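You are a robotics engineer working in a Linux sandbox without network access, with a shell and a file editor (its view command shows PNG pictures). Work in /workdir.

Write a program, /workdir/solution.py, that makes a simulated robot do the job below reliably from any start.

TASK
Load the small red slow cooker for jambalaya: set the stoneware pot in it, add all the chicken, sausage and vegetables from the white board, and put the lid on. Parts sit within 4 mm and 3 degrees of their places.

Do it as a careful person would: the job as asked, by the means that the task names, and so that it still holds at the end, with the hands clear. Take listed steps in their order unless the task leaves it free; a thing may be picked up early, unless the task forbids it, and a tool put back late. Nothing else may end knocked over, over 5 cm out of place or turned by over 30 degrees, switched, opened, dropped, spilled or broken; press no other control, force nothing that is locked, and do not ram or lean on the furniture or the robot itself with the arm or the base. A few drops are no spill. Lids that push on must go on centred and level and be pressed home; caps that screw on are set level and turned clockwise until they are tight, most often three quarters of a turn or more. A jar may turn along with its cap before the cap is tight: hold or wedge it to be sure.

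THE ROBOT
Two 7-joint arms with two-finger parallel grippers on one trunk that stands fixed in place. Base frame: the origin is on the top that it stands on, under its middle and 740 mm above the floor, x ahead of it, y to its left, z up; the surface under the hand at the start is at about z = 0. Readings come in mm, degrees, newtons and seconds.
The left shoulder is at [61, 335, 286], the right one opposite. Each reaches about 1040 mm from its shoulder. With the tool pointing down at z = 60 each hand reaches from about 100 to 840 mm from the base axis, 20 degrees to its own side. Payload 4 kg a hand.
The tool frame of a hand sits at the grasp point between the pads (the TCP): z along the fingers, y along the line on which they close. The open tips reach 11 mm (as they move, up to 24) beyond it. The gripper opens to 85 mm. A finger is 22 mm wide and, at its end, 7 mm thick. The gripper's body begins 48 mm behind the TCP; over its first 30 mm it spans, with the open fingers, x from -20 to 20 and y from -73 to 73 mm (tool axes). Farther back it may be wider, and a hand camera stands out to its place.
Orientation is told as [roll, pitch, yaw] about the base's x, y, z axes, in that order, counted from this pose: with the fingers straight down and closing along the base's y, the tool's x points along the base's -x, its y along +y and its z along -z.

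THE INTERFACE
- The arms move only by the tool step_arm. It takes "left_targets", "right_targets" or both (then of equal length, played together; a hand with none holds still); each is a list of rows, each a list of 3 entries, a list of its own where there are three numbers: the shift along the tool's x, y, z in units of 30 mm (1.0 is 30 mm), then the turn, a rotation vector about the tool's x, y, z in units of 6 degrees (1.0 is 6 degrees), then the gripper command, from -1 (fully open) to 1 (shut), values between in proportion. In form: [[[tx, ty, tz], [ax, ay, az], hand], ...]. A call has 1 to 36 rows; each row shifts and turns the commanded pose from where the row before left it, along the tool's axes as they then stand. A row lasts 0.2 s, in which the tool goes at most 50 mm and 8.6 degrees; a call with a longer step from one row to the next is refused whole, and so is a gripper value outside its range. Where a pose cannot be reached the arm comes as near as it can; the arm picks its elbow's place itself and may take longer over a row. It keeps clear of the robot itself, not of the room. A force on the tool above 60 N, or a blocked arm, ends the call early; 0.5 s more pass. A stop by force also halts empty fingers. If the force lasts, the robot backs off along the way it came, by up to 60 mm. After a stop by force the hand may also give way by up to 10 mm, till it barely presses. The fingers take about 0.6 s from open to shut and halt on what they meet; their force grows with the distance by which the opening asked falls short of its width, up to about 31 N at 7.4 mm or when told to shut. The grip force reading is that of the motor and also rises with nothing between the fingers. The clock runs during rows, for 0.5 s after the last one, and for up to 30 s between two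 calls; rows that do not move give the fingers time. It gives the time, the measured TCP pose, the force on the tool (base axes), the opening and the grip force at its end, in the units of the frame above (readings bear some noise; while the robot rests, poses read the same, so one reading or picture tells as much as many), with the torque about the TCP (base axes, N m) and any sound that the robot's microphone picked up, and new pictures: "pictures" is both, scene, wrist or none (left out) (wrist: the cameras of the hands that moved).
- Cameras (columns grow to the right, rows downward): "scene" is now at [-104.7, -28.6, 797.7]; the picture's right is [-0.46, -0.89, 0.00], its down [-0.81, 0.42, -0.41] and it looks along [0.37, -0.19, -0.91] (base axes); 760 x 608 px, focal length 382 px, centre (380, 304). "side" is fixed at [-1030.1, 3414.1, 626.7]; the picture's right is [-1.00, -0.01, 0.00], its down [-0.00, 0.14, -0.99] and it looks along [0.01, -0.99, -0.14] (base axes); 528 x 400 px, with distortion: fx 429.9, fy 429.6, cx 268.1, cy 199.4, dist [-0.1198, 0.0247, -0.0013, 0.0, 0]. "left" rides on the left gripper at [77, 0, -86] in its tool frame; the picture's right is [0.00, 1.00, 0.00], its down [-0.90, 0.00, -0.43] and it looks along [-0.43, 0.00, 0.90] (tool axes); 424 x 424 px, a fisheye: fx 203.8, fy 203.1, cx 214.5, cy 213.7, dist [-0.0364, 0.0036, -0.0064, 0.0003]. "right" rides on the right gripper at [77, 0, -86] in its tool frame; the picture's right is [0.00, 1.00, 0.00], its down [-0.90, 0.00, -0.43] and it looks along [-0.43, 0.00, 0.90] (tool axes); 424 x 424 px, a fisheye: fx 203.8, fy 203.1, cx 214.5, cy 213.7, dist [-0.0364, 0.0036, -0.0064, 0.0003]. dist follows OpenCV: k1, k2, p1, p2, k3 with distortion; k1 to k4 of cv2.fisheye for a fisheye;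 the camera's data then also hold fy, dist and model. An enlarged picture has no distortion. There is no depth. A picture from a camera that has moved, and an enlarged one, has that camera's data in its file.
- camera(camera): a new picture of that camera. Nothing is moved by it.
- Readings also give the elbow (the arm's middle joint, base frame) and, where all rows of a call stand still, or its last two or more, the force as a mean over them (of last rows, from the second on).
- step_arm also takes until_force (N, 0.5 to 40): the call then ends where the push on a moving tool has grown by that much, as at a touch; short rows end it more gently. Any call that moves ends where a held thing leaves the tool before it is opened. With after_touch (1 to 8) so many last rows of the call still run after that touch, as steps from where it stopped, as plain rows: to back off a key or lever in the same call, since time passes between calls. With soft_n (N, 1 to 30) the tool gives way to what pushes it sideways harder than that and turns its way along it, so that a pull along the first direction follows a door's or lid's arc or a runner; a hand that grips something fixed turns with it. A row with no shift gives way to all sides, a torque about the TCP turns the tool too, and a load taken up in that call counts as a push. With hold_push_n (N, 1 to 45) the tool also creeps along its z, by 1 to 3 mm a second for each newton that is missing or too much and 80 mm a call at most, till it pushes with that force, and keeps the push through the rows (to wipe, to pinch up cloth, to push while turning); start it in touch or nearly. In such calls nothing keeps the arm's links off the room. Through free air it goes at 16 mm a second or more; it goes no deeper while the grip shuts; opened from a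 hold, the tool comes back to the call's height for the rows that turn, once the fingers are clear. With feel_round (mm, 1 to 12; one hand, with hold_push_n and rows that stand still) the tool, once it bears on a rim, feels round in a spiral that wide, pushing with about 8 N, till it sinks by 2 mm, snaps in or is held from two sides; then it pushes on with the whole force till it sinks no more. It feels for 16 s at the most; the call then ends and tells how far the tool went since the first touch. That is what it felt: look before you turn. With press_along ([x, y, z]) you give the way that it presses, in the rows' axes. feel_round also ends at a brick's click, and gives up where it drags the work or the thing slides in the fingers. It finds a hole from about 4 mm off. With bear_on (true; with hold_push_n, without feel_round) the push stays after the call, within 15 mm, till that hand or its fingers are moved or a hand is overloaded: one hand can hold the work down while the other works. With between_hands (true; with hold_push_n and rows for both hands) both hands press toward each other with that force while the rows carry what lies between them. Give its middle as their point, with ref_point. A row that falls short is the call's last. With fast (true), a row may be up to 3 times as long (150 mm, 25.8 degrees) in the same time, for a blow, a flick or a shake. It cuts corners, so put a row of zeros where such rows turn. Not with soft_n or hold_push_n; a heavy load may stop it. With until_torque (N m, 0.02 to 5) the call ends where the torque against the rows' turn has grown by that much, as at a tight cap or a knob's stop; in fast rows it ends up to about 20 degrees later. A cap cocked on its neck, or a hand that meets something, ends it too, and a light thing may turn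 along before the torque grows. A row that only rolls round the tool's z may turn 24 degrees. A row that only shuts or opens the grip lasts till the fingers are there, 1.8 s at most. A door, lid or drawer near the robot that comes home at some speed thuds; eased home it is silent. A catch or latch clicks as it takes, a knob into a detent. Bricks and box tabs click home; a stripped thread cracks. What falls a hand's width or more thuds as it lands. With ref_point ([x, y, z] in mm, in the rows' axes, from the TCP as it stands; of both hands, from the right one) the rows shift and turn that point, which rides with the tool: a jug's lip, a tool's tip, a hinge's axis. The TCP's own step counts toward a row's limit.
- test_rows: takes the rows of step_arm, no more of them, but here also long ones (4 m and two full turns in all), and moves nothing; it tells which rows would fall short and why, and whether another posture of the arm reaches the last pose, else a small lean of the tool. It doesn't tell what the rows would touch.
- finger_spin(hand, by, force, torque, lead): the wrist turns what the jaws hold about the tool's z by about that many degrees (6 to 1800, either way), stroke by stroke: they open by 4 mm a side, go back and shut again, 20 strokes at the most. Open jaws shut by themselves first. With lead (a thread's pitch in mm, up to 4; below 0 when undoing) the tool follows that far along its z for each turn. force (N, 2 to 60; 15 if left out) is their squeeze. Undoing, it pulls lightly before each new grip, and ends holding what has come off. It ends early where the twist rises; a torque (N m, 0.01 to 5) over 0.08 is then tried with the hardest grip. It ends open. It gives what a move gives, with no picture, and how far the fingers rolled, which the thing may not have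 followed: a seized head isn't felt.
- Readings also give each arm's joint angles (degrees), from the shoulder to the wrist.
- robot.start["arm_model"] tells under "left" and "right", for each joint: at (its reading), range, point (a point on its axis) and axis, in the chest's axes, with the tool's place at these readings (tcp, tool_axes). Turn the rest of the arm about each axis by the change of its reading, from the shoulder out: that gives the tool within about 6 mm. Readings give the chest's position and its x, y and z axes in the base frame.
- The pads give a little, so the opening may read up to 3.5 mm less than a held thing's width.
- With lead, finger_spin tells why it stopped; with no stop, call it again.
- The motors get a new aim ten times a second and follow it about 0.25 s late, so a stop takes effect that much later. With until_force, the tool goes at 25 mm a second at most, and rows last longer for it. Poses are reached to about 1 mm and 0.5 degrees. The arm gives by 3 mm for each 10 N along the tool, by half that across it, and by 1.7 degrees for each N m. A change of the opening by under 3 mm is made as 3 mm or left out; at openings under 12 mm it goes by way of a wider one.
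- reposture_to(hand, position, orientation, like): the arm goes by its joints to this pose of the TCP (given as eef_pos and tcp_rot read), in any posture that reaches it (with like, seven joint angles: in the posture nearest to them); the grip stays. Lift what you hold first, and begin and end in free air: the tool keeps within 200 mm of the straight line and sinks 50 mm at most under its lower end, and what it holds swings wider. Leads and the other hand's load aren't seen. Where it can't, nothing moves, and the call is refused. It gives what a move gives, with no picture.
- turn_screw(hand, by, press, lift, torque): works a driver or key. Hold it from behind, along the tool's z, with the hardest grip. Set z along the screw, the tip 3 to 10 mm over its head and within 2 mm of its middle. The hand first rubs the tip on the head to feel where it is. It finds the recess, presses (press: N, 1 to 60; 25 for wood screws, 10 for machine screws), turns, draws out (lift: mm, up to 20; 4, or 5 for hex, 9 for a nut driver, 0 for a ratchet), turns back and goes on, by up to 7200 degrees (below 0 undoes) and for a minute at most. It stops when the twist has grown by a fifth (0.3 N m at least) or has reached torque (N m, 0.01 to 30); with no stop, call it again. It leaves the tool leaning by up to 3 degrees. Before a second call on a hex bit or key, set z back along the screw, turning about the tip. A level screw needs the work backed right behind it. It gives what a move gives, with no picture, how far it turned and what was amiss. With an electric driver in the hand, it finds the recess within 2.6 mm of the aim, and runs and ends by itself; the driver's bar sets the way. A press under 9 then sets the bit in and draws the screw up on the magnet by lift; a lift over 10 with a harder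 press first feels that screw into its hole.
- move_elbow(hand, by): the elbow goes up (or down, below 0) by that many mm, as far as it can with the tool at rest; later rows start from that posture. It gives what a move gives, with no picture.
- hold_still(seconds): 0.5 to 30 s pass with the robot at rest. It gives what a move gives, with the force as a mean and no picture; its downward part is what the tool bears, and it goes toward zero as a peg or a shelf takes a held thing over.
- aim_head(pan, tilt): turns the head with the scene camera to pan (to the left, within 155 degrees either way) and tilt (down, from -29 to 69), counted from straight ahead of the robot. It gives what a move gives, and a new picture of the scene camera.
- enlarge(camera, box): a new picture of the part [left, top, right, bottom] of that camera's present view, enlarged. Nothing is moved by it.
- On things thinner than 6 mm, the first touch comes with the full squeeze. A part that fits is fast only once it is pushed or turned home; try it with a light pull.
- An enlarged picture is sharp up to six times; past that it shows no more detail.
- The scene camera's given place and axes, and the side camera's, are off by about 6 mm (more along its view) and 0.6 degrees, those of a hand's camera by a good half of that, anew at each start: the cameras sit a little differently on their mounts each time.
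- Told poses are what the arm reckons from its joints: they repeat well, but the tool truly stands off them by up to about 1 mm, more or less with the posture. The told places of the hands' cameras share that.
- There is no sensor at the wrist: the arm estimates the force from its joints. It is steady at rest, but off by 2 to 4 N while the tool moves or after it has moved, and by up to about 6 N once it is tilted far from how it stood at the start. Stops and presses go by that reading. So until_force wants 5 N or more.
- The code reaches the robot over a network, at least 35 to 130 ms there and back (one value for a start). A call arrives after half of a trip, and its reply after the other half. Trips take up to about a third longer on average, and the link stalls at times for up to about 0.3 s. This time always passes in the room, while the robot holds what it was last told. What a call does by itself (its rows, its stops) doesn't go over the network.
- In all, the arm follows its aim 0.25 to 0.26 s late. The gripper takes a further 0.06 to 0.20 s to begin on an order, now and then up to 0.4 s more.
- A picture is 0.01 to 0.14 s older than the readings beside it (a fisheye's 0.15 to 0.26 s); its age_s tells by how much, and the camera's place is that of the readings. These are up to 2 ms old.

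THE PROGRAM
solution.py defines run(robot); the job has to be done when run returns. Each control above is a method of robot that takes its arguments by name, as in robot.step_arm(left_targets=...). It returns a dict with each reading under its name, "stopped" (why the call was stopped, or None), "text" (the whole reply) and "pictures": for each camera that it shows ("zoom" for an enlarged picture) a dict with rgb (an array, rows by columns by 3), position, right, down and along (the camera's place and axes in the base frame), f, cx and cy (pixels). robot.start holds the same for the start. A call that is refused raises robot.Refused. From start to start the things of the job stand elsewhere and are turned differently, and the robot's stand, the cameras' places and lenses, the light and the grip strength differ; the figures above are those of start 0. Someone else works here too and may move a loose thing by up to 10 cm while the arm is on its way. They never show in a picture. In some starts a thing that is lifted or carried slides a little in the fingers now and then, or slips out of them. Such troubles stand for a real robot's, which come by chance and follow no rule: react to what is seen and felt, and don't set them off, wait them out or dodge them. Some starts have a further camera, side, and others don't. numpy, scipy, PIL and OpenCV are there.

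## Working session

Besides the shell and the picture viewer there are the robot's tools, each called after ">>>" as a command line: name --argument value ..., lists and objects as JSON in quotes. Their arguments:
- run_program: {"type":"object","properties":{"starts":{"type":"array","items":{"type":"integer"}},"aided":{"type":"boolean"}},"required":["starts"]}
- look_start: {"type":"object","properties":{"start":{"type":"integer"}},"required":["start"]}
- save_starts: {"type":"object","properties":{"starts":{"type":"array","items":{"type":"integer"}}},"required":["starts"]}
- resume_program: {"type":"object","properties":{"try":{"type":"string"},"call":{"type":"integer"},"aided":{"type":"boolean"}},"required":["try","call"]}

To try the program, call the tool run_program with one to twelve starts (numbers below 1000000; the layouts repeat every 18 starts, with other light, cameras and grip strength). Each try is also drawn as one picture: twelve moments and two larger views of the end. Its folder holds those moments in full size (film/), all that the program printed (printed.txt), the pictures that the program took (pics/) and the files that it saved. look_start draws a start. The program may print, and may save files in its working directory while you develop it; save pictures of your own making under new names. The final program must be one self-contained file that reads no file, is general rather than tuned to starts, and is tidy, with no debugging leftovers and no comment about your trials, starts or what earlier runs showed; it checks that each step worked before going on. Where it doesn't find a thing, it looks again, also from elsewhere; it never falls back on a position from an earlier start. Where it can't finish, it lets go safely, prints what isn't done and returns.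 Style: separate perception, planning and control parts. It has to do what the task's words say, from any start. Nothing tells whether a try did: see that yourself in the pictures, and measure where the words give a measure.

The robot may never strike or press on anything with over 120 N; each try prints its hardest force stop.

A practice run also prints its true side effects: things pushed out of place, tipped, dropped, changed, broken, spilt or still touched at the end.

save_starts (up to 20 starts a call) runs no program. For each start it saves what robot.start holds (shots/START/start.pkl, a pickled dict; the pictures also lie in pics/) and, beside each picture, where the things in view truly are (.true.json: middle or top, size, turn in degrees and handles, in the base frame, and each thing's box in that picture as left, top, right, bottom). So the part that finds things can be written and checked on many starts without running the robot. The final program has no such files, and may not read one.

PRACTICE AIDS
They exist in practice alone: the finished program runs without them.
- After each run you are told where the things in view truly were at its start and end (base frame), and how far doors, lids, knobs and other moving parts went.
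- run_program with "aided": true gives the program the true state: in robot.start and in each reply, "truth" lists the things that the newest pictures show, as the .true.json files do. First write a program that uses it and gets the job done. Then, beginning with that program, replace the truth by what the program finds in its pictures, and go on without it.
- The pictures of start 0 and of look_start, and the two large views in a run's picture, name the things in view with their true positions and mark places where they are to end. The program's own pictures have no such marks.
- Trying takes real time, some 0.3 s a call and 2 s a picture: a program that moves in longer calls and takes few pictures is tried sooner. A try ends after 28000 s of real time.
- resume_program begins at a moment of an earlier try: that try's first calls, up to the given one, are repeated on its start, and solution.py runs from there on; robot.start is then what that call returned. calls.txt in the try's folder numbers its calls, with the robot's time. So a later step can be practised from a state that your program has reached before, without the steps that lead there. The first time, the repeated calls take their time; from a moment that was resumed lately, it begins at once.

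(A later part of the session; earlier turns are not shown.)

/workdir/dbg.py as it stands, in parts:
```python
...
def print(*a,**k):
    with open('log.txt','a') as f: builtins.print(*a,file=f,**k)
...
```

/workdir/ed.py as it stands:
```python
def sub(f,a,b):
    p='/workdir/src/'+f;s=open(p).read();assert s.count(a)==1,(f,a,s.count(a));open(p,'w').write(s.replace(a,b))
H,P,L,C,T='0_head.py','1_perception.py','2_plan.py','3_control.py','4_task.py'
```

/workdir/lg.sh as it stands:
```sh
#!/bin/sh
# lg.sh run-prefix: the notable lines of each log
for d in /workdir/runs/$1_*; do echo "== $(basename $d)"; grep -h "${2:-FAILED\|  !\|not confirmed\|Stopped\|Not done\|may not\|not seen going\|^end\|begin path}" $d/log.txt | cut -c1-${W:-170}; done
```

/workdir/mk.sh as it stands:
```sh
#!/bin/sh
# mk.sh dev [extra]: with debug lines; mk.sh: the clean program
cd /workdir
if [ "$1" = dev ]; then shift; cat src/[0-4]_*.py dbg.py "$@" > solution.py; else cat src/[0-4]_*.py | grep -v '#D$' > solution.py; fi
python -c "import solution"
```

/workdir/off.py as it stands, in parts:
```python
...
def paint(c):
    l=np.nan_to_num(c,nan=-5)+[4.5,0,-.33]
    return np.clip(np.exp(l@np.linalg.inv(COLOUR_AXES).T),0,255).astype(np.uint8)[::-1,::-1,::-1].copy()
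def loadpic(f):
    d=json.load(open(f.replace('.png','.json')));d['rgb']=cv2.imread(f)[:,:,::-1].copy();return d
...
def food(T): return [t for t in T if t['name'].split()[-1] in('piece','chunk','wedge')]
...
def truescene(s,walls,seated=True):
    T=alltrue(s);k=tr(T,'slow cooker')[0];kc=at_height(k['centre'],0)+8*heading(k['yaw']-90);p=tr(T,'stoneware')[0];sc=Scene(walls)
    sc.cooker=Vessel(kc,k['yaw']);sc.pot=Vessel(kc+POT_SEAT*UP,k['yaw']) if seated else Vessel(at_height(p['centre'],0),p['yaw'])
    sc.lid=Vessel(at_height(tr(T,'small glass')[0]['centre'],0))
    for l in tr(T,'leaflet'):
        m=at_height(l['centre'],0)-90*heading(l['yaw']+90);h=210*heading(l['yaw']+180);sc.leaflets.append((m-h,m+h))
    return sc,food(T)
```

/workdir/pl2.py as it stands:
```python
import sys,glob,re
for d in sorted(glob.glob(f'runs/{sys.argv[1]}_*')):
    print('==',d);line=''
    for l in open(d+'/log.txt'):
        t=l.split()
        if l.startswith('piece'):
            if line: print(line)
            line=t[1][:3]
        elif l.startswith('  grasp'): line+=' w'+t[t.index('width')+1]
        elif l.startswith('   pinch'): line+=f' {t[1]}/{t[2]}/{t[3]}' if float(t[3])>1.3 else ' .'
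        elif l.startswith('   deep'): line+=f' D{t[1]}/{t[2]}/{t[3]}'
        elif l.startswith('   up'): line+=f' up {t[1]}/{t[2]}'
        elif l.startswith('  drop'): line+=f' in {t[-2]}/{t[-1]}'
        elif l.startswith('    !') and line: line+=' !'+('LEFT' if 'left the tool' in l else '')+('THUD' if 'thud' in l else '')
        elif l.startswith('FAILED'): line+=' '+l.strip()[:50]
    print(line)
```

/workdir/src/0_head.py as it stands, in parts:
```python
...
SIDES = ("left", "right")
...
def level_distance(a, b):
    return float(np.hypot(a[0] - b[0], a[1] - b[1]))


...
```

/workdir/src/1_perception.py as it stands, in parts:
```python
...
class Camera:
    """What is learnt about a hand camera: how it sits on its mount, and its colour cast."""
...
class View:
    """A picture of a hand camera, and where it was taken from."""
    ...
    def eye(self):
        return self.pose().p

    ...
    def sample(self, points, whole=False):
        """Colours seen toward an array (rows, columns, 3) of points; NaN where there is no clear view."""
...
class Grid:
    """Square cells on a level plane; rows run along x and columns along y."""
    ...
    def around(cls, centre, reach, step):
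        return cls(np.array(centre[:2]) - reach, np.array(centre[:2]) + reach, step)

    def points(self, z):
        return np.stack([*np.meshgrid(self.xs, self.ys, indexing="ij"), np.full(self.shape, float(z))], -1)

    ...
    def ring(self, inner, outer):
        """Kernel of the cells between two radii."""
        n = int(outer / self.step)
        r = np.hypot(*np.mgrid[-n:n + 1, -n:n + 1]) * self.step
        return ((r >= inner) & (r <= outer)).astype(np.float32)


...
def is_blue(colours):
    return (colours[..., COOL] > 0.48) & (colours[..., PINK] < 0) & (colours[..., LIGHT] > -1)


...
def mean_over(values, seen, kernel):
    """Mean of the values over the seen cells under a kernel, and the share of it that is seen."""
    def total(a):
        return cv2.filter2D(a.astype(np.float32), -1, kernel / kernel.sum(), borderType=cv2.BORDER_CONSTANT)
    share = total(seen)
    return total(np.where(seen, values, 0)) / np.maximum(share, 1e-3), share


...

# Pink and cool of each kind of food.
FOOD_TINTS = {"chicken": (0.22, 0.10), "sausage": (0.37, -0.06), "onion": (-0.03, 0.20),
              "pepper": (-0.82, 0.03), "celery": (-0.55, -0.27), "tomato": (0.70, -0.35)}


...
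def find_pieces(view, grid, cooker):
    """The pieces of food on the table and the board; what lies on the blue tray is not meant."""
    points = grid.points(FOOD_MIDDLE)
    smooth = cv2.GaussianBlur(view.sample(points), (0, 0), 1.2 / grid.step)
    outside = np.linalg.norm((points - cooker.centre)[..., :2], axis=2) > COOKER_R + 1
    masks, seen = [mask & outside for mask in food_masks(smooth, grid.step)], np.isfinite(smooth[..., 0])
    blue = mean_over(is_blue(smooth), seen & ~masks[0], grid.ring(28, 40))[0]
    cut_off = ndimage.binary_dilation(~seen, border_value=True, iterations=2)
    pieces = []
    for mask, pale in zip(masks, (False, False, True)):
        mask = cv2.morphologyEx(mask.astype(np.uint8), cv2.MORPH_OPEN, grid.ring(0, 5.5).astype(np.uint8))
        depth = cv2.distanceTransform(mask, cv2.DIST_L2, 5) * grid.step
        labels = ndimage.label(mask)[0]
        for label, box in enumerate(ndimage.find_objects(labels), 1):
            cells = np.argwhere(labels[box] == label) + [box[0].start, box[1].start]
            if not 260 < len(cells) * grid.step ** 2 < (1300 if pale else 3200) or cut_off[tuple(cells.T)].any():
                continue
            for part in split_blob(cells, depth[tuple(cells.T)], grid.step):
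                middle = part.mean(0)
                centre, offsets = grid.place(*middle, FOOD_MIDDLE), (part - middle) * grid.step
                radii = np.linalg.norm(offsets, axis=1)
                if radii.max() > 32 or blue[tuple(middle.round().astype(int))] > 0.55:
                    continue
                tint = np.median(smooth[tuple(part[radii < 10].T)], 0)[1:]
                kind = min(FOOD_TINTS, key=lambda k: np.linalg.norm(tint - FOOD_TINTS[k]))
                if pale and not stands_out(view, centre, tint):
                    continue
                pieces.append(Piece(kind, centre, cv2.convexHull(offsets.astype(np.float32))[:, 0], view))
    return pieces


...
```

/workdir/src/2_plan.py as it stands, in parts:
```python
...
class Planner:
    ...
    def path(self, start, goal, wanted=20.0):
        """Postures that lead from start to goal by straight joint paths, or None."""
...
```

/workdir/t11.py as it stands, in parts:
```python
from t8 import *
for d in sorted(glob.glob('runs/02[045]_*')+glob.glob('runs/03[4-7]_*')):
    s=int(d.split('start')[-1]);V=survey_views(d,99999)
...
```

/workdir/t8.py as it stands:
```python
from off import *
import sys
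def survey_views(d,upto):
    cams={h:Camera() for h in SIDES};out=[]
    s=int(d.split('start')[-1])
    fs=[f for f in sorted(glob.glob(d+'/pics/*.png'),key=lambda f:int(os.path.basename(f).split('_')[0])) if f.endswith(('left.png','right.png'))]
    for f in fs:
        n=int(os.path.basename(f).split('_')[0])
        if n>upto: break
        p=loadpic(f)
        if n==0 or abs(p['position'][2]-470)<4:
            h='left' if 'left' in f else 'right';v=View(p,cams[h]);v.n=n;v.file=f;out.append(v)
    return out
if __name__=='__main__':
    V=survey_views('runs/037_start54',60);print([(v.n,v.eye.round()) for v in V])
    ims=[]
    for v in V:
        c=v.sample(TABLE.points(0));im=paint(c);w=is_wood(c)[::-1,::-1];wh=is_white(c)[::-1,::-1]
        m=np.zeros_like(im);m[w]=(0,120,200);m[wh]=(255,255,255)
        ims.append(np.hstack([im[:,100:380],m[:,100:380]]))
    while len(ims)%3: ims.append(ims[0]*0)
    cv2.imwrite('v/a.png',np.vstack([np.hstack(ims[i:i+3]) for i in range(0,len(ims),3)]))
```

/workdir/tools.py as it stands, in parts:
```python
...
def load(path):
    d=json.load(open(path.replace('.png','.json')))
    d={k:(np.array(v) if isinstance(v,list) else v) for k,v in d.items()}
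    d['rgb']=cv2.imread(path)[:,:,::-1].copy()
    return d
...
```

```bash
cd /workdir; W=150 ./lg.sh 038; grep -h "^align\|^lid on" runs/038*/log.txt
```

```text
== 038_start54
FAILED piece the piece is not gripped
  not confirmed None
  begin path 0 score 2.6 None r 737.5 [70.6, 101.4, 105.2] [-0.2, 24.0, 52.4] err [1.3 0.2] F [1.8, -0.5, 0.8] M [-0.11, 0.21, -0.11] w 50.3 q [ 52  6
end 1033.4 ['chicken', 'chicken', 'sausage', 'sausage', 'sausage', 'onion', 'pepper', 'celery', 'celery', 'tomato', 'tomato']
== 038_start60
end 932.8 ['chicken', 'chicken', 'sausage', 'sausage', 'sausage', 'onion', 'pepper', 'celery', 'celery', 'tomato', 'tomato']
== 038_start61
  begin path 0 score 2.7 None r 744.4 [130.4, -101.7, 106.3] [0.1, -24.2, -90.4] err [0.3 0.4] F [-0.7, -1.2, -0.9] M [0.06, -0.19, 0.01] w 50.4 q [ 4
end 1009.7 ['chicken', 'chicken', 'sausage', 'sausage', 'onion', 'pepper', 'celery', 'celery', 'tomato', 'tomato', 'tomato']
== 038_start62
  not confirmed None
  begin path 1 score 0.5 None l 277.8 [273.5, -236.6, 148.9] [0.0, 0.0, 13.3] err [0.1 0.1] F [0.1, 1.2, -1.1] M [0.1, -0.11, 0.05] w 85.3 q [ 58  50 
FAILED piece the piece is not gripped
  not confirmed None
FAILED piece the piece has slipped from the fingers
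1 piece(s) of the recipe were not seen going in, and none is left on the table.
end 1136.6 ['chicken', 'chicken', 'sausage', 'sausage', 'sausage', 'onion', 'pepper', 'celery', 'celery', 'tomato']
== 038_start63
    ! 119 step_arm heard: thud | stopped in row 10 (right hand): the held thing left the tool; the commanded pose is now the measured one
  begin path 0 score 28.9 stopped in row 10 (right hand): the held thing left the tool; the commanded pose is now the measured one r 205.0 [314.3, -48
FAILED piece the right arm was stopped (stopped in row 10 (right hand): the held thing left the tool; the commanded pose is now the measured one)
    ! 476 step_arm stopped in row 13 (right hand): the held thing left the tool; the commanded pose is now the measured one
  begin path 0 score 17.7 stopped in row 13 (right hand): the held thing left the tool; the commanded pose is now the measured one r 761.1 [323.8, -22
FAILED piece the right arm was stopped (stopped in row 13 (right hand): the held thing left the tool; the commanded pose is now the measured one)
    ! 614 step_arm heard: thud
FAILED piece the piece has slipped from the fingers
    ! 695 step_arm stopped in row 1 (right hand): the held thing left the tool; the commanded pose is now the measured one
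1 piece(s) of the recipe were not seen going in, and none is left on the table.
end 1196.0 ['chicken', 'chicken', 'sausage', 'sausage', 'sausage', 'onion', 'pepper', 'celery', 'tomato', 'tomato']
== 038_start64
  not confirmed None
FAILED piece the piece is not gripped
  not confirmed None
end 1000.4 ['chicken', 'chicken', 'sausage', 'sausage', 'sausage', 'onion', 'pepper', 'celery', 'celery', 'tomato', 'tomato']
align 1.2 -0.2
lid on [-0.5 -0.6 -4.5]
align 2.0 0.7
lid on [ 0.  -0.4 -4.5]
align 1.1 -1.4
align 1.2 0.0
lid on [ 1.1 -0.1 -4.5]
align 2.2 -2.0
align 0.7 0.1
lid on [-0.4 -0.2 -4.5]
align 1.3 -2.6
align 1.8 -0.5
lid on [ 1.4 -0.2 -4.5]
align 0.6 0.3
lid on [-0.  -1.6 -4.5]
```

View /workdir/runs/038_start64/film.png

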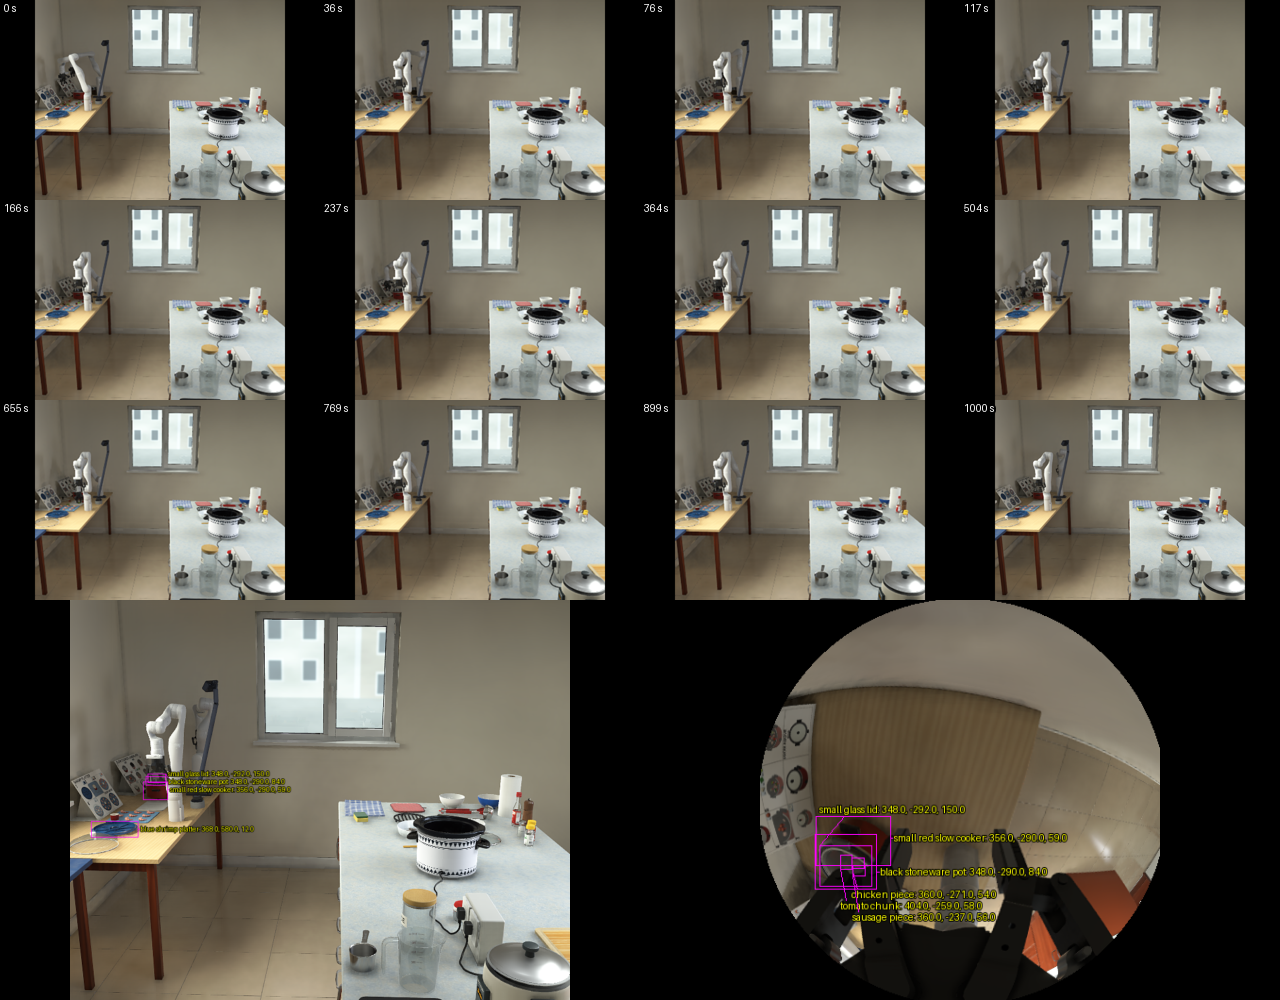

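```bash
cd /workdir && python pl2.py 038 | grep -v "^==" | head -0; grep -n "SURVEY\|^    [0-9]* [a-z]*(\|^piece\|not conf\|FAILED\|begin path\|centred" runs/038_start61/log.txt | cut -c1-260; echo; grep -n "SURVEY\|^    [0-9]* [a-z]*(\|^piece\|not conf\|FAILED\|begin path\|centred" runs/038_start62/log.txt | cut -c1-260
```

```text
1:SURVEY t 54.0 (740.0, -645.0) leaf [array([545.,  80., 545., 500.]), array([ 498., -604.,  542., -186.])] ('cooker', array([ 346.8, -188.1,    0. ])) ('pot', array([ 263.8, -491.5,    0. ])) ('lid', array([537.5, -55. ,   0. ]))
2:    11 celery(291,202) celery(385,239) chicken(247,255) chicken(375,79) onion(241,131) pepper(148,34) sausage(77,26) sausage(113,206) tomato(499,146) tomato(181,35) tomato(129,-139)
31:piece chicken [374.7  79.3  15. ] right tries 0 t 149.2
40:piece chicken [247.3 254.9  15. ] right tries 0 t 196.9
50:piece sausage [76.7 25.6 15. ] right tries 0 t 248.6
60:piece sausage [113.2 206.1  15. ] right tries 0 t 314.0
69:SURVEY t 421.1 (740.0, -645.0) leaf [array([545.,  80., 545., 500.]), array([ 498., -604.,  542., -186.])] ('cooker', array([ 348. , -190.1,    0. ])) ('pot', array([ 346.9, -190.4,   36. ])) ('lid', array([537.5, -55. ,   0. ]))
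70:    7 celery(294,197) celery(386,239) onion(243,129) pepper(148,35) tomato(502,147) tomato(129,-142) tomato(181,36)
71:SURVEY t 469.1 (740.0, -645.0) leaf [array([545.,  80., 545., 500.]), array([ 498., -604.,  542., -186.])] ('cooker', array([ 348. , -190.1,    0. ])) ('pot', array([ 346.9, -190.4,   36. ])) ('lid', array([537.5, -55. ,   0. ]))
72:    7 celery(295,199) celery(390,238) onion(245,128) pepper(154,34) tomato(185,36) tomato(129,-140) tomato(505,147)
73:piece onion [244.9 128.5  15. ] right tries 0 t 469.1
83:piece pepper [153.5  33.9  15. ] right tries 0 t 534.0
92:piece celery [296.3 202.   15. ] right tries 0 t 595.3
101:piece celery [387.6 240.7  15. ] right tries 0 t 655.5
117:piece tomato [ 129.  -140.2   15. ] right tries 0 t 731.1
118:  begin path 0 score 2.7 None r 744.4 [130.4, -101.7, 106.3] [0.1, -24.2, -90.4] err [0.3 0.4] F [-0.7, -1.2, -0.9] M [0.06, -0.19, 0.01] w 50.4 q [ 49  35 -41 119  26  61 -19]
127:piece tomato [185.9  35.8  15. ] right tries 0 t 797.1
136:piece tomato [504.7 146.8  15. ] right tries 0 t 861.9
145:SURVEY t 969.8 (740.0, -645.0) leaf [array([545.,  80., 545., 500.]), array([ 496., -603.,  554., -187.])] ('cooker', array([ 348. , -190.1,    0. ])) ('pot', array([ 346.9, -190.4,   36. ])) ('lid', array([537.5, -55. ,   0. ]))

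1:SURVEY t 50.8 (750.0, -750.0) leaf [array([545., -15., 545., 405.]), array([ 500., -689.,  530., -271.])] ('cooker', array([ 349.7, -289.4,    0. ])) ('pot', array([ 217.2, -576. ,    0. ])) ('lid', array([ 577.8, -147.3,    0. ]))
2:    12 celery(363,87) celery(148,131) chicken(253,374) chicken(466,19) chicken(140,-127) onion(144,-188) pepper(127,-52) sausage(199,-254) sausage(357,29) sausage(216,54) tomato(395,-57) tomato(461,98)
31:piece chicken [ 140.2 -126.7   15. ] right tries 0 t 147.6
41:piece chicken [465.6  19.1  15. ] right tries 0 t 203.4
50:piece chicken [252.6 374.1  15. ] right tries 0 t 255.2
51:  not confirmed None
52:piece sausage [ 198.7 -254.3   15. ] left tries 0 t 260.5
53:  begin path 1 score 0.5 None l 277.8 [273.5, -236.6, 148.9] [0.0, 0.0, 13.3] err [0.1 0.1] F [0.1, 1.2, -1.1] M [0.1, -0.11, 0.05] w 85.3 q [ 58  50 -25  62  20  71  85]
63:piece sausage [352.3  28.2  15. ] right tries 0 t 342.3
73:piece sausage [216.   53.7  15. ] right tries 0 t 415.2
83:piece onion [ 141.2 -189.4   15. ] right tries 0 t 483.7
92:piece pepper [127.1 -58.2  15. ] right tries 0 t 542.0
102:piece celery [363.8  83.1  15. ] right tries 0 t 598.0
106:FAILED piece the piece is not gripped
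107:piece celery [363.1  83.9  15. ] right tries 1 t 686.2
108:  not confirmed None
109:piece celery [292.7  95.3  15. ] right tries 0 t 690.5
119:piece celery [149.6 127.2  15. ] right tries 0 t 746.2
128:piece tomato [392.3 -60.2  15. ] right tries 0 t 802.9
138:piece tomato [459.8  95.   15. ] right tries 0 t 872.7
148:FAILED piece the piece has slipped from the fingers
149:SURVEY t 987.1 (740.0, -745.0) leaf [array([545., -20., 545., 400.]), array([ 495., -689.,  525., -271.])] ('cooker', array([ 348. , -289.7,    0. ])) ('pot', array([ 348.8, -289.6,   36. ])) ('lid', array([ 577.8, -147.3,    0. ]))
151:SURVEY t 1036.7 (740.0, -745.0) leaf [array([545., -20., 545., 400.]), array([ 495., -689.,  525., -271.])] ('cooker', array([ 348. , -289.7,    0. ])) ('pot', array([ 348.8, -289.6,   36. ])) ('lid', array([ 577.8, -147.3,    0. ]))
153:SURVEY t 1093.3 (740.0, -745.0) leaf [array([545., -20., 545., 400.]), array([ 495., -689.,  525., -271.])] ('cooker', array([ 348. , -289.7,    0. ])) ('pot', array([ 348.8, -289.6,   36. ])) ('lid', array([ 577.8, -147.3,    0. ]))
```

```bash
cd /workdir && cat > t12.py <<'E'
from t8 import *
V=survey_views('runs/038_start62',60);sc=truescene(62,(750,-750))[0]
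ims=[]
for v in V:
    P=[p for p in find_pieces(v,Grid.around(v.eye,360,2.0),sc.cooker) if p.centre[1]>200]
    print(v.n,v.eye.round(),[(p.kind,p.centre[:2].round().tolist(),round(p.slant)) for p in P])
    g=Grid((100,100),(600,600),2.0);c=v.sample(g.points(15));b=is_blue(c)[::-1,::-1]
    if np.isfinite(c[...,0]).mean()>.4: ims.append(np.vstack([paint(c),np.dstack([b*255]*3).astype(np.uint8)]))
cv2.imwrite('v/a.png',np.hstack(ims))
E
python t12.py
```

```text
0 [384.  -5. 472.] []
0 [ 311. -493.  454.] []
5 [169. 330. 470.] []
8 [420. 332. 470.] []
12 [421. 100. 470.] [('chicken', [253.0, 374.0], 35)]
15 [170. 102. 470.] []
24 [ 170. -130.  470.] []
27 [ 420. -130.  471.] []
31 [ 419. -360.  470.] []
34 [ 169. -359.  470.] []
38 [ 169. -565.  470.] []
41 [ 420. -565.  471.] []
```

View /workdir/v/a.png

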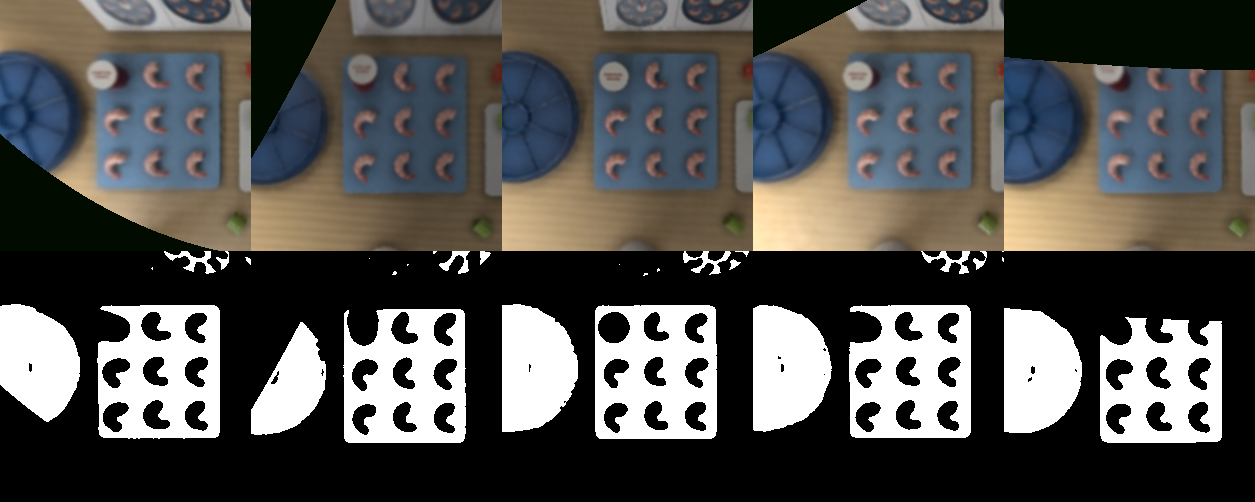

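```bash
cd /workdir && python - <<'E'
from ed import *
sub(P,'''    blue = mean_over(is_blue(smooth), seen & ~masks[0], grid.ring(28, 40))[0]
''','''    blue = is_blue(smooth)
    tray = ndimage.binary_fill_holes(blue) | (mean_over(blue, seen & ~masks[0], grid.ring(28, 40))[0] > 0.55)
''')
sub(P,"blue[tuple(middle.round().astype(int))] > 0.55:","tray[tuple(middle.round().astype(int))]:")
E
cat > t13.py <<'E'
from t8 import *
import pickle
rows=[]
for d in sorted(glob.glob('runs/02[045]_*')+glob.glob('runs/03[4-8]_*')):
    s=int(d.split('start')[-1]);sc,F=truescene(s,(750,-750));cams={h:Camera() for h in SIDES}
    fs=[f for f in sorted(glob.glob(d+'/pics/*.png'),key=lambda f:int(os.path.basename(f).split('_')[0])) if f.endswith(('left.png','right.png'))]
    for f in fs:
        n=int(os.path.basename(f).split('_')[0]);p=json.load(open(f.replace('.png','.json')));z=p['position'][2]
        close=abs(z-235)<3;sv=abs(z-470)<4 and n<60
        if not(n==0 or close or sv): continue
        v=View(loadpic(f),cams['left' if 'left' in f else 'right'])
        if n==0: continue
        for pc in find_pieces(v,Grid.around(v.eye,60,1.25) if close else Grid.around(v.eye,330,2.0),sc.cooker):
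            t=min(F,key=lambda t:level_distance(t['centre'],pc.centre))
            if level_distance(t['centre'],pc.centre)<13 and pc.slant<25:
                c=v.sample(Grid.around(pc.centre,14,1.25).points(15));r=np.hypot(*np.mgrid[:c.shape[0],:c.shape[1]]-11.2)*1.25
                c=c[r<10];rows.append((d[5:],t['name'].split()[0],pc.kind,close,*np.median(c,0),*np.percentile(c[:,1],[15,85]),cv2.contourArea(pc.outline)))
pickle.dump(rows,open('v/tints.pkl','wb'))
E
python t13.py; python - <<'E'
import pickle,numpy as np,cv2
R=pickle.load(open('/workdir/v/tints.pkl','rb'))
im=np.full((700,1400,3),255,np.uint8);col={'chicken':(200,120,255),'sausage':(0,80,140),'tomato':(0,0,255),'onion':(0,200,200),'bell':(0,120,0),'celery':(0,255,0)}
for r in R:
    cv2.circle(im,(int(50+r[5]*650),int(200-r[6]*650)),3,col[r[1]],-1 if r[3] else 1)
    cv2.circle(im,(int(750+r[5]*650),int(200-r[4]*350)),3,col[r[1]],-1 if r[3] else 1)
cv2.imwrite('/workdir/v/a.png',im)
print(len(R))
for r in R:
    if r[1]!=r[2] and r[1]!='bell': print(r[:4],np.round(r[4:],2))
E
```

```text
1465
('020_start7', 'sausage', 'tomato', False) [-7.20e-01  4.70e-01 -4.80e-01  4.30e-01  5.00e-01  7.38e+02]
('020_start7', 'sausage', 'tomato', False) [-7.20e-01  4.70e-01 -3.50e-01  4.20e-01  5.10e-01  7.32e+02]
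('020_start7', 'sausage', 'tomato', True) [-7.4000e-01  4.9000e-01 -4.4000e-01  4.7000e-01  5.1000e-01  7.4141e+02]
('020_start7', 'sausage', 'tomato', True) [-7.5000e-01  4.9000e-01 -4.3000e-01  4.6000e-01  5.1000e-01  6.8672e+02]
('038_start61', 'sausage', 'tomato', False) [-6.80e-01  4.80e-01 -2.90e-01  4.50e-01  5.00e-01  7.76e+02]
('038_start61', 'sausage', 'tomato', False) [-5.80e-01  4.40e-01 -3.30e-01  4.20e-01  4.60e-01  8.74e+02]
('038_start61', 'sausage', 'tomato', True) [-7.3000e-01  4.8000e-01 -3.7000e-01  4.5000e-01  5.2000e-01  8.1016e+02]
('038_start61', 'sausage', 'tomato', True) [-7.0000e-01  4.8000e-01 -3.1000e-01  4.4000e-01  5.2000e-01  7.3438e+02]
```

View /workdir/v/a.png

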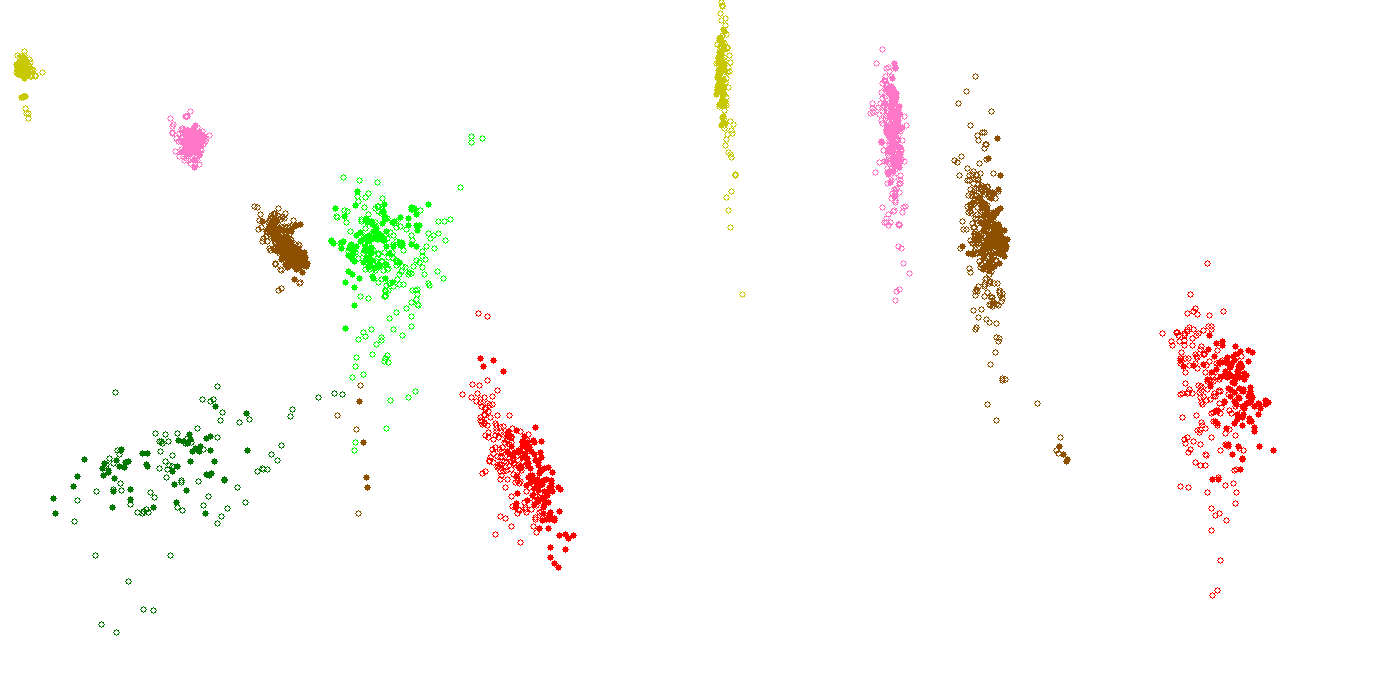

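```bash
cd /workdir && python - <<'E'
from ed import *
sub(P,'''# Pink and cool of each kind of food.
FOOD_TINTS = {"chicken": (0.22, 0.10), "sausage": (0.37, -0.06), "onion": (-0.03, 0.20),
              "pepper": (-0.82, 0.03), "celery": (-0.55, -0.27), "tomato": (0.70, -0.35)}
''','''# Kinds of food by their pink and cool; a sausage shows its cut face or its skin.
FOOD_TINTS = {(0.22, 0.10): "chicken", (0.37, -0.06): "sausage", (0.46, -0.37): "sausage", (-0.03, 0.20): "onion",
              (-0.82, 0.03): "pepper", (-0.55, -0.27): "celery", (0.70, -0.35): "tomato"}
''')
sub(P,"kind = min(FOOD_TINTS, key=lambda k: np.linalg.norm(tint - FOOD_TINTS[k]))","kind = FOOD_TINTS[min(FOOD_TINTS, key=lambda known: np.linalg.norm(tint - known))]")
E
python t12.py | head -6; ./mk.sh dev
```

```text
0 [384.  -5. 472.] []
0 [ 311. -493.  454.] []
5 [169. 330. 470.] []
8 [420. 332. 470.] []
12 [421. 100. 470.] []
15 [170. 102. 470.] []
```

>>> run_program --starts '[66,69,106,107,79,124]' --aided true

```text
start 66: the program ran to its end; ended at 1012 s after 639 calls; force stops 0; side effects: none; picture: runs/039_start66/film.png
truly, at the start (base frame, mm): small red slow cooker middle [340.0, -136.0, 59.0], turned -93.0 degrees; black stoneware pot middle [293.0, -460.0, 48.0], turned -38.0 degrees; chicken piece middle [284.0, 243.0, 20.0], turned -39.0 degrees; chicken piece middle [478.0, 161.0, 12.0], turned 15.0 degrees; tomato chunk middle [488.0, 233.0, 10.0], turned -109.0 degrees; tomato chunk middle [367.0, 180.0, 18.0], turned 11.0 degrees; celery piece middle [266.0, 45.0, 17.0], turned 9.0 degrees; celery piece middle [134.0, 98.0, 9.0], turned -76.0 degrees; bell pepper piece middle [133.0, 228.0, 9.0], turned 15.0 degrees; onion wedge middle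 [54.0, 68.0, 10.0], turned 17.0 degrees; sausage piece middle [237.0, 177.0, 20.0], turned 59.0 degrees; sausage piece middle [115.0, -116.0, 12.0], turned 99.0 degrees; sausage piece middle [316.0, 90.0, 20.0], turned 98.0 degrees; small glass lid middle [537.0, -8.0, 26.0], turned -85.0 degrees; jambalaya leaflet middle [620.0, -367.0, 133.0], turned -91.0 degrees; white cutting board middle [306.0, 148.0, 4.0], turned -90.0 degrees
truly, at the end (base frame, mm): small red slow cooker middle [340.0, -136.0, 59.0], turned -93.0 degrees; black stoneware pot middle [331.0, -136.0, 84.0], turned -93.0 degrees; chicken piece middle [319.0, -116.0, 54.0], turned -27.0 degrees; chicken piece middle [382.0, -133.0, 54.0], turned 8.0 degrees; tomato chunk middle [319.0, -147.0, 70.0], turned -5.0 degrees; tomato chunk middle [324.0, -84.0, 58.0], turned -86.0 degrees; celery piece middle [349.0, -137.0, 64.0], turned 8.0 degrees; celery piece middle [294.0, -113.0, 76.0], turned -29.0 degrees; bell pepper piece middle [340.0, -154.0, 60.0], turned -96.0 degrees; onion wedge middle [278.0, -113.0, 51.0], turned -108.0 degrees; sausage piece middle [332.0, -183.0, 54.0], turned 98.0 degrees; sausage piece middle [358.0, -94.0, 54.0], turned 120.0 degrees; sausage piece middle [292.0, -159.0, 54.0], turned 132.0 degrees; small glass lid middle [332.0, -135.0, 150.0], turned -87.0 degrees; cooked shrimp middle [269.0, 525.0, 16.0], turned -20.0 degrees; cooked shrimp middle [268.0, 442.0, 16.0], turned 20.0 degrees
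truly, parts that move: small cooker dial turns from 0 (shut) to 180 (open) degrees: 0 at the start, 0 to 0 on the way, 0 at the end

start 69: the program ran to its end; ended at 1023 s after 660 calls; force stops 0; side effects: none; picture: runs/039_start69/film.png
truly, at the start (base frame, mm): small red slow cooker middle [356.0, -190.0, 59.0], turned -90.0 degrees; black stoneware pot middle [343.0, -520.0, 48.0], turned 151.0 degrees; chicken piece middle [306.0, 68.0, 20.0], turned -7.0 degrees; chicken piece middle [282.0, 244.0, 12.0], turned 33.0 degrees; tomato chunk middle [414.0, 221.0, 10.0], turned -88.0 degrees; tomato chunk middle [476.0, 121.0, 10.0], turned 101.0 degrees; celery piece middle [411.0, 105.0, 14.0], turned 100.0 degrees; celery piece middle [123.0, -57.0, 9.0], turned -4.0 degrees; bell pepper piece middle [205.0, 270.0, 13.0], turned -85.0 degrees; onion wedge middle [237.0, 80.0, 18.0], turned 134.0 degrees; sausage piece middle [88.0, 103.0, 12.0], turned -58.0 degrees; sausage piece middle [490.0, 193.0, 12.0], turned 28.0 degrees; sausage piece middle [145.0, 97.0, 12.0], turned 123.0 degrees; small glass lid middle [528.0, -25.0, 26.0], turned -90.0 degrees; small cooker dial middle [227.0, -190.0, 49.0], turned to 0.0 degrees (shut 0.0, open 180.0); jambalaya leaflet middle [651.0, -359.0, 133.0], turned -91.0 degrees
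truly, at the end (base frame, mm): small red slow cooker middle [356.0, -190.0, 59.0], turned -90.0 degrees; black stoneware pot middle [349.0, -190.0, 84.0], turned 91.0 degrees; chicken piece middle [349.0, -144.0, 54.0], turned -91.0 degrees; chicken piece middle [371.0, -191.0, 54.0], turned -53.0 degrees; tomato chunk middle [392.0, -171.0, 52.0], turned -54.0 degrees; tomato chunk middle [313.0, -134.0, 57.0], turned -57.0 degrees; celery piece middle [385.0, -217.0, 70.0], turned 54.0 degrees; celery piece middle [406.0, -218.0, 51.0], turned -106.0 degrees; bell pepper piece middle [330.0, -189.0, 74.0], turned -85.0 degrees; onion wedge middle [350.0, -209.0, 57.0], turned 113.0 degrees; sausage piece middle [350.0, -235.0, 54.0], turned -99.0 degrees; sausage piece middle [311.0, -213.0, 54.0], turned 84.0 degrees; sausage piece middle [310.0, -169.0, 54.0], turned 94.0 degrees; small glass lid middle [349.0, -192.0, 150.0], turned -90.0 degrees; cooked shrimp middle [269.0, 475.0, 16.0], turned -20.0 degrees; blue shrimp platter middle [368.0, 680.0, 12.0], turned -90.0 degrees
truly, parts that move: small cooker dial turns from 0 (shut) to 180 (open) degrees: 0 at the start, 0 to 0 on the way, 0 at the end

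start 106: the program ran to its end; ended at 1019 s after 637 calls; force stops 0; side effects: none; picture: runs/039_start106/film.png
truly, at the start (base frame, mm): small red slow cooker middle [228.0, -102.0, 59.0], turned 97.0 degrees; black stoneware pot middle [343.0, -413.0, 48.0], turned 168.0 degrees; chicken piece middle [254.0, 338.0, 16.0], turned -53.0 degrees; chicken piece middle [121.0, 135.0, 12.0], turned 172.0 degrees; tomato chunk middle [421.0, 216.0, 15.0], turned -27.0 degrees; tomato chunk middle [482.0, 311.0, 10.0], turned -156.0 degrees; celery piece middle [223.0, 284.0, 17.0], turned 175.0 degrees; celery piece middle [234.0, 78.0, 17.0], turned -2.0 degrees; bell pepper piece middle [447.0, -210.0, 9.0], turned -12.0 degrees; onion wedge middle [474.0, 237.0, 10.0], turned -77.0 degrees; sausage piece middle [89.0, 217.0, 12.0], turned 66.0 degrees; sausage piece middle [283.0, 96.0, 20.0], turned -81.0 degrees; sausage piece middle [307.0, 330.0, 16.0], turned 56.0 degrees; small glass lid middle [542.0, 59.0, 26.0], turned -82.0 degrees; small cooker dial middle [356.0, -87.0, 49.0], turned to 0.0 degrees (shut 0.0, open 180.0); white cutting board middle [313.0, 193.0, 4.0], turned -93.0 degrees
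truly, at the end (base frame, mm): small red slow cooker middle [228.0, -102.0, 59.0], turned 97.0 degrees; black stoneware pot middle [236.0, -101.0, 84.0], turned 97.0 degrees; chicken piece middle [251.0, -68.0, 54.0], turned -111.0 degrees; chicken piece middle [246.0, -121.0, 54.0], turned 91.0 degrees; tomato chunk middle [255.0, -64.0, 77.0], turned 63.0 degrees; tomato chunk middle [288.0, -134.0, 57.0], turned -14.0 degrees; celery piece middle [280.0, -89.0, 78.0], turned -138.0 degrees; celery piece middle [218.0, -103.0, 72.0], turned -68.0 degrees; bell pepper piece middle [277.0, -83.0, 59.0], turned 41.0 degrees; onion wedge middle [213.0, -135.0, 52.0], turned -96.0 degrees; sausage piece middle [292.0, -102.0, 54.0], turned 98.0 degrees; sausage piece middle [191.0, -101.0, 54.0], turned -76.0 degrees; sausage piece middle [220.0, -74.0, 54.0], turned 87.0 degrees; small glass lid middle [236.0, -100.0, 150.0], turned -82.0 degrees; cooked shrimp middle [269.0, 575.0, 16.0], turned -20.0 degrees; cooked shrimp middle [268.0, 492.0, 16.0], turned 20.0 degrees
truly, parts that move: small cooker dial turns from 0 (shut) to 180 (open) degrees: 0 at the start, 0 to 0 on the way, 0 at the end

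start 107: the program ran to its end; ended at 1003 s after 615 calls; force stops 0; side effects: none; picture: runs/039_start107/film.png
truly, at the start (base frame, mm): small red slow cooker middle [235.0, -592.0, 59.0], turned -171.0 degrees; black stoneware pot middle [304.0, -911.0, 48.0], turned 144.0 degrees; chicken piece middle [298.0, -335.0, 20.0], turned 14.0 degrees; chicken piece middle [375.0, -219.0, 20.0], turned 110.0 degrees; tomato chunk middle [442.0, -194.0, 10.0], turned 71.0 degrees; tomato chunk middle [261.0, -407.0, 18.0], turned 0.0 degrees; celery piece middle [192.0, -321.0, 13.0], turned -118.0 degrees; celery piece middle [464.0, -298.0, 9.0], turned -164.0 degrees; bell pepper piece middle [159.0, -156.0, 9.0], turned -89.0 degrees; onion wedge middle [451.0, -615.0, 10.0], turned 113.0 degrees; sausage piece middle [123.0, -222.0, 12.0], turned -87.0 degrees; sausage piece middle [387.0, -337.0, 20.0], turned 145.0 degrees; sausage piece middle [262.0, -209.0, 20.0], turned 135.0 degrees; small glass lid middle [605.0, -450.0, 26.0], turned -81.0 degrees; small cooker dial middle [214.0, -464.0, 49.0], turned to 0.0 degrees (shut 0.0, open 180.0); white cutting board middle [306.0, -302.0, 4.0], turned -90.0 degrees
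truly, at the end (base frame, mm): small red slow cooker middle [235.0, -592.0, 59.0], turned -171.0 degrees; black stoneware pot middle [233.0, -583.0, 84.0], turned -171.0 degrees; chicken piece middle [199.0, -565.0, 54.0], turned -30.0 degrees; chicken piece middle [231.0, -537.0, 54.0], turned 91.0 degrees; tomato chunk middle [256.0, -546.0, 73.0], turned 65.0 degrees; tomato chunk middle [271.0, -609.0, 76.0], turned -35.0 degrees; celery piece middle [292.0, -618.0, 56.0], turned -119.0 degrees; celery piece middle [191.0, -605.0, 63.0], turned -143.0 degrees; bell pepper piece middle [244.0, -572.0, 51.0], turned 97.0 degrees; sausage piece middle [261.0, -633.0, 54.0], turned 126.0 degrees; sausage piece middle [278.0, -583.0, 54.0], turned 148.0 degrees; sausage piece middle [223.0, -610.0, 54.0], turned 40.0 degrees; small glass lid middle [234.0, -583.0, 150.0], turned -81.0 degrees; small cooker dial middle [214.0, -464.0, 49.0], turned to 0.0 degrees (shut 0.0, open 180.0)
truly, parts that move: small cooker dial turns from 0 (shut) to 180 (open) degrees: 0 at the start, 0 to 0 on the way, 0 at the end

start 79: the program ran to its end; ended at 1031 s after 624 calls; force stops 0; side effects: none; picture: runs/039_start79/film.png
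truly, at the start (base frame, mm): small red slow cooker middle [356.0, -190.0, 59.0], turned -90.0 degrees; black stoneware pot middle [264.0, -494.0, 48.0], turned 106.0 degrees; chicken piece middle [248.0, 259.0, 17.0], turned -91.0 degrees; chicken piece middle [379.0, 82.0, 20.0], turned 100.0 degrees; tomato chunk middle [504.0, 150.0, 10.0], turned -42.0 degrees; tomato chunk middle [130.0, -141.0, 10.0], turned -179.0 degrees; celery piece middle [387.0, 243.0, 13.0], turned -156.0 degrees; celery piece middle [296.0, 201.0, 17.0], turned -107.0 degrees; bell pepper piece middle [154.0, 35.0, 9.0], turned -114.0 degrees; onion wedge middle [245.0, 130.0, 18.0], turned 126.0 degrees; sausage piece middle [118.0, 207.0, 12.0], turned 13.0 degrees; sausage piece middle [83.0, 28.0, 12.0], turned -48.0 degrees; sausage piece middle [185.0, 36.0, 14.0], turned -93.0 degrees; small glass lid middle [539.0, -57.0, 26.0], turned -92.0 degrees; shrimp platter leaflet middle [642.0, 285.0, 133.0], turned -90.0 degrees; cooked shrimp middle [436.0, 314.0, 16.0], turned -6.0 degrees
truly, at the end (base frame, mm): small red slow cooker middle [356.0, -190.0, 59.0], turned -90.0 degrees; black stoneware pot middle [347.0, -189.0, 84.0], turned 89.0 degrees; chicken piece middle [333.0, -198.0, 54.0], turned 156.0 degrees; chicken piece middle [369.0, -192.0, 54.0], turned 29.0 degrees; tomato chunk middle [347.0, -172.0, 56.0], turned 31.0 degrees; celery piece middle [406.0, -161.0, 54.0], turned 101.0 degrees; celery piece middle [292.0, -206.0, 58.0], turned -94.0 degrees; bell pepper piece middle [326.0, -151.0, 51.0], turned -150.0 degrees; onion wedge middle [350.0, -125.0, 57.0], turned -34.0 degrees; sausage piece middle [349.0, -238.0, 54.0], turned -80.0 degrees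; sausage piece middle [377.0, -140.0, 54.0], turned -35.0 degrees; sausage piece middle [292.0, -170.0, 56.0], turned 31.0 degrees; small glass lid middle [347.0, -189.0, 150.0], turned -92.0 degrees; cooked shrimp middle [260.0, 480.0, 16.0], turned -20.0 degrees; jambalaya leaflet middle [616.0, -400.0, 133.0], turned -96.0 degrees; cooked shrimp middle [259.0, 398.0, 16.0], turned 20.0 degrees
truly, parts that move: small cooker dial turns from 0 (shut) to 180 (open) degrees: 0 at the start, 0 to 0 on the way, 0 at the end

start 124: the program ran to its end; ended at 1283 s after 796 calls; force stops 0; side effects: none; picture: runs/039_start124/film.png
truly, at the start (base frame, mm): small red slow cooker middle [228.0, -102.0, 59.0], turned 97.0 degrees; black stoneware pot middle [343.0, -413.0, 48.0], turned 168.0 degrees; chicken piece middle [254.0, 338.0, 16.0], turned -53.0 degrees; chicken piece middle [121.0, 135.0, 12.0], turned 172.0 degrees; tomato chunk middle [421.0, 216.0, 15.0], turned -27.0 degrees; tomato chunk middle [483.0, 310.0, 10.0], turned -156.0 degrees; celery piece middle [223.0, 284.0, 17.0], turned 175.0 degrees; celery piece middle [234.0, 78.0, 17.0], turned -2.0 degrees; bell pepper piece middle [446.0, -210.0, 9.0], turned -12.0 degrees; onion wedge middle [474.0, 236.0, 10.0], turned -77.0 degrees; sausage piece middle [89.0, 217.0, 12.0], turned 66.0 degrees; sausage piece middle [283.0, 96.0, 20.0], turned -81.0 degrees; sausage piece middle [307.0, 330.0, 16.0], turned 56.0 degrees; small glass lid middle [542.0, 59.0, 26.0], turned -82.0 degrees; small cooker dial middle [356.0, -87.0, 49.0], turned to 0.0 degrees (shut 0.0, open 180.0); cocktail sauce cup middle [448.0, 573.0, 26.0], turned -90.0 degrees
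truly, at the end (base frame, mm): small red slow cooker middle [228.0, -102.0, 59.0], turned 97.0 degrees; black stoneware pot middle [236.0, -100.0, 84.0], turned 97.0 degrees; chicken piece middle [273.0, -80.0, 57.0], turned 29.0 degrees; chicken piece middle [192.0, -99.0, 54.0], turned -180.0 degrees; tomato chunk middle [185.0, -130.0, 52.0], turned 74.0 degrees; tomato chunk middle [205.0, -70.0, 56.0], turned -41.0 degrees; celery piece middle [273.0, -44.0, 54.0], turned 148.0 degrees; celery piece middle [239.0, -98.0, 54.0], turned -29.0 degrees; bell pepper piece middle [214.0, -140.0, 51.0], turned 61.0 degrees; onion wedge middle [243.0, -122.0, 52.0], turned -56.0 degrees; sausage piece middle [285.0, -128.0, 54.0], turned 73.0 degrees; sausage piece middle [236.0, -57.0, 54.0], turned 15.0 degrees; sausage piece middle [236.0, -160.0, 54.0], turned 54.0 degrees; small glass lid middle [237.0, -101.0, 150.0], turned -82.0 degrees; cooked shrimp middle [270.0, 577.0, 16.0], turned -20.0 degrees; cooked shrimp middle [268.0, 494.0, 16.0], turned 20.0 degrees
truly, parts that move: small cooker dial turns from 0 (shut) to 180 (open) degrees: 0 at the start, 0 to 0 on the way, 0 at the end
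```

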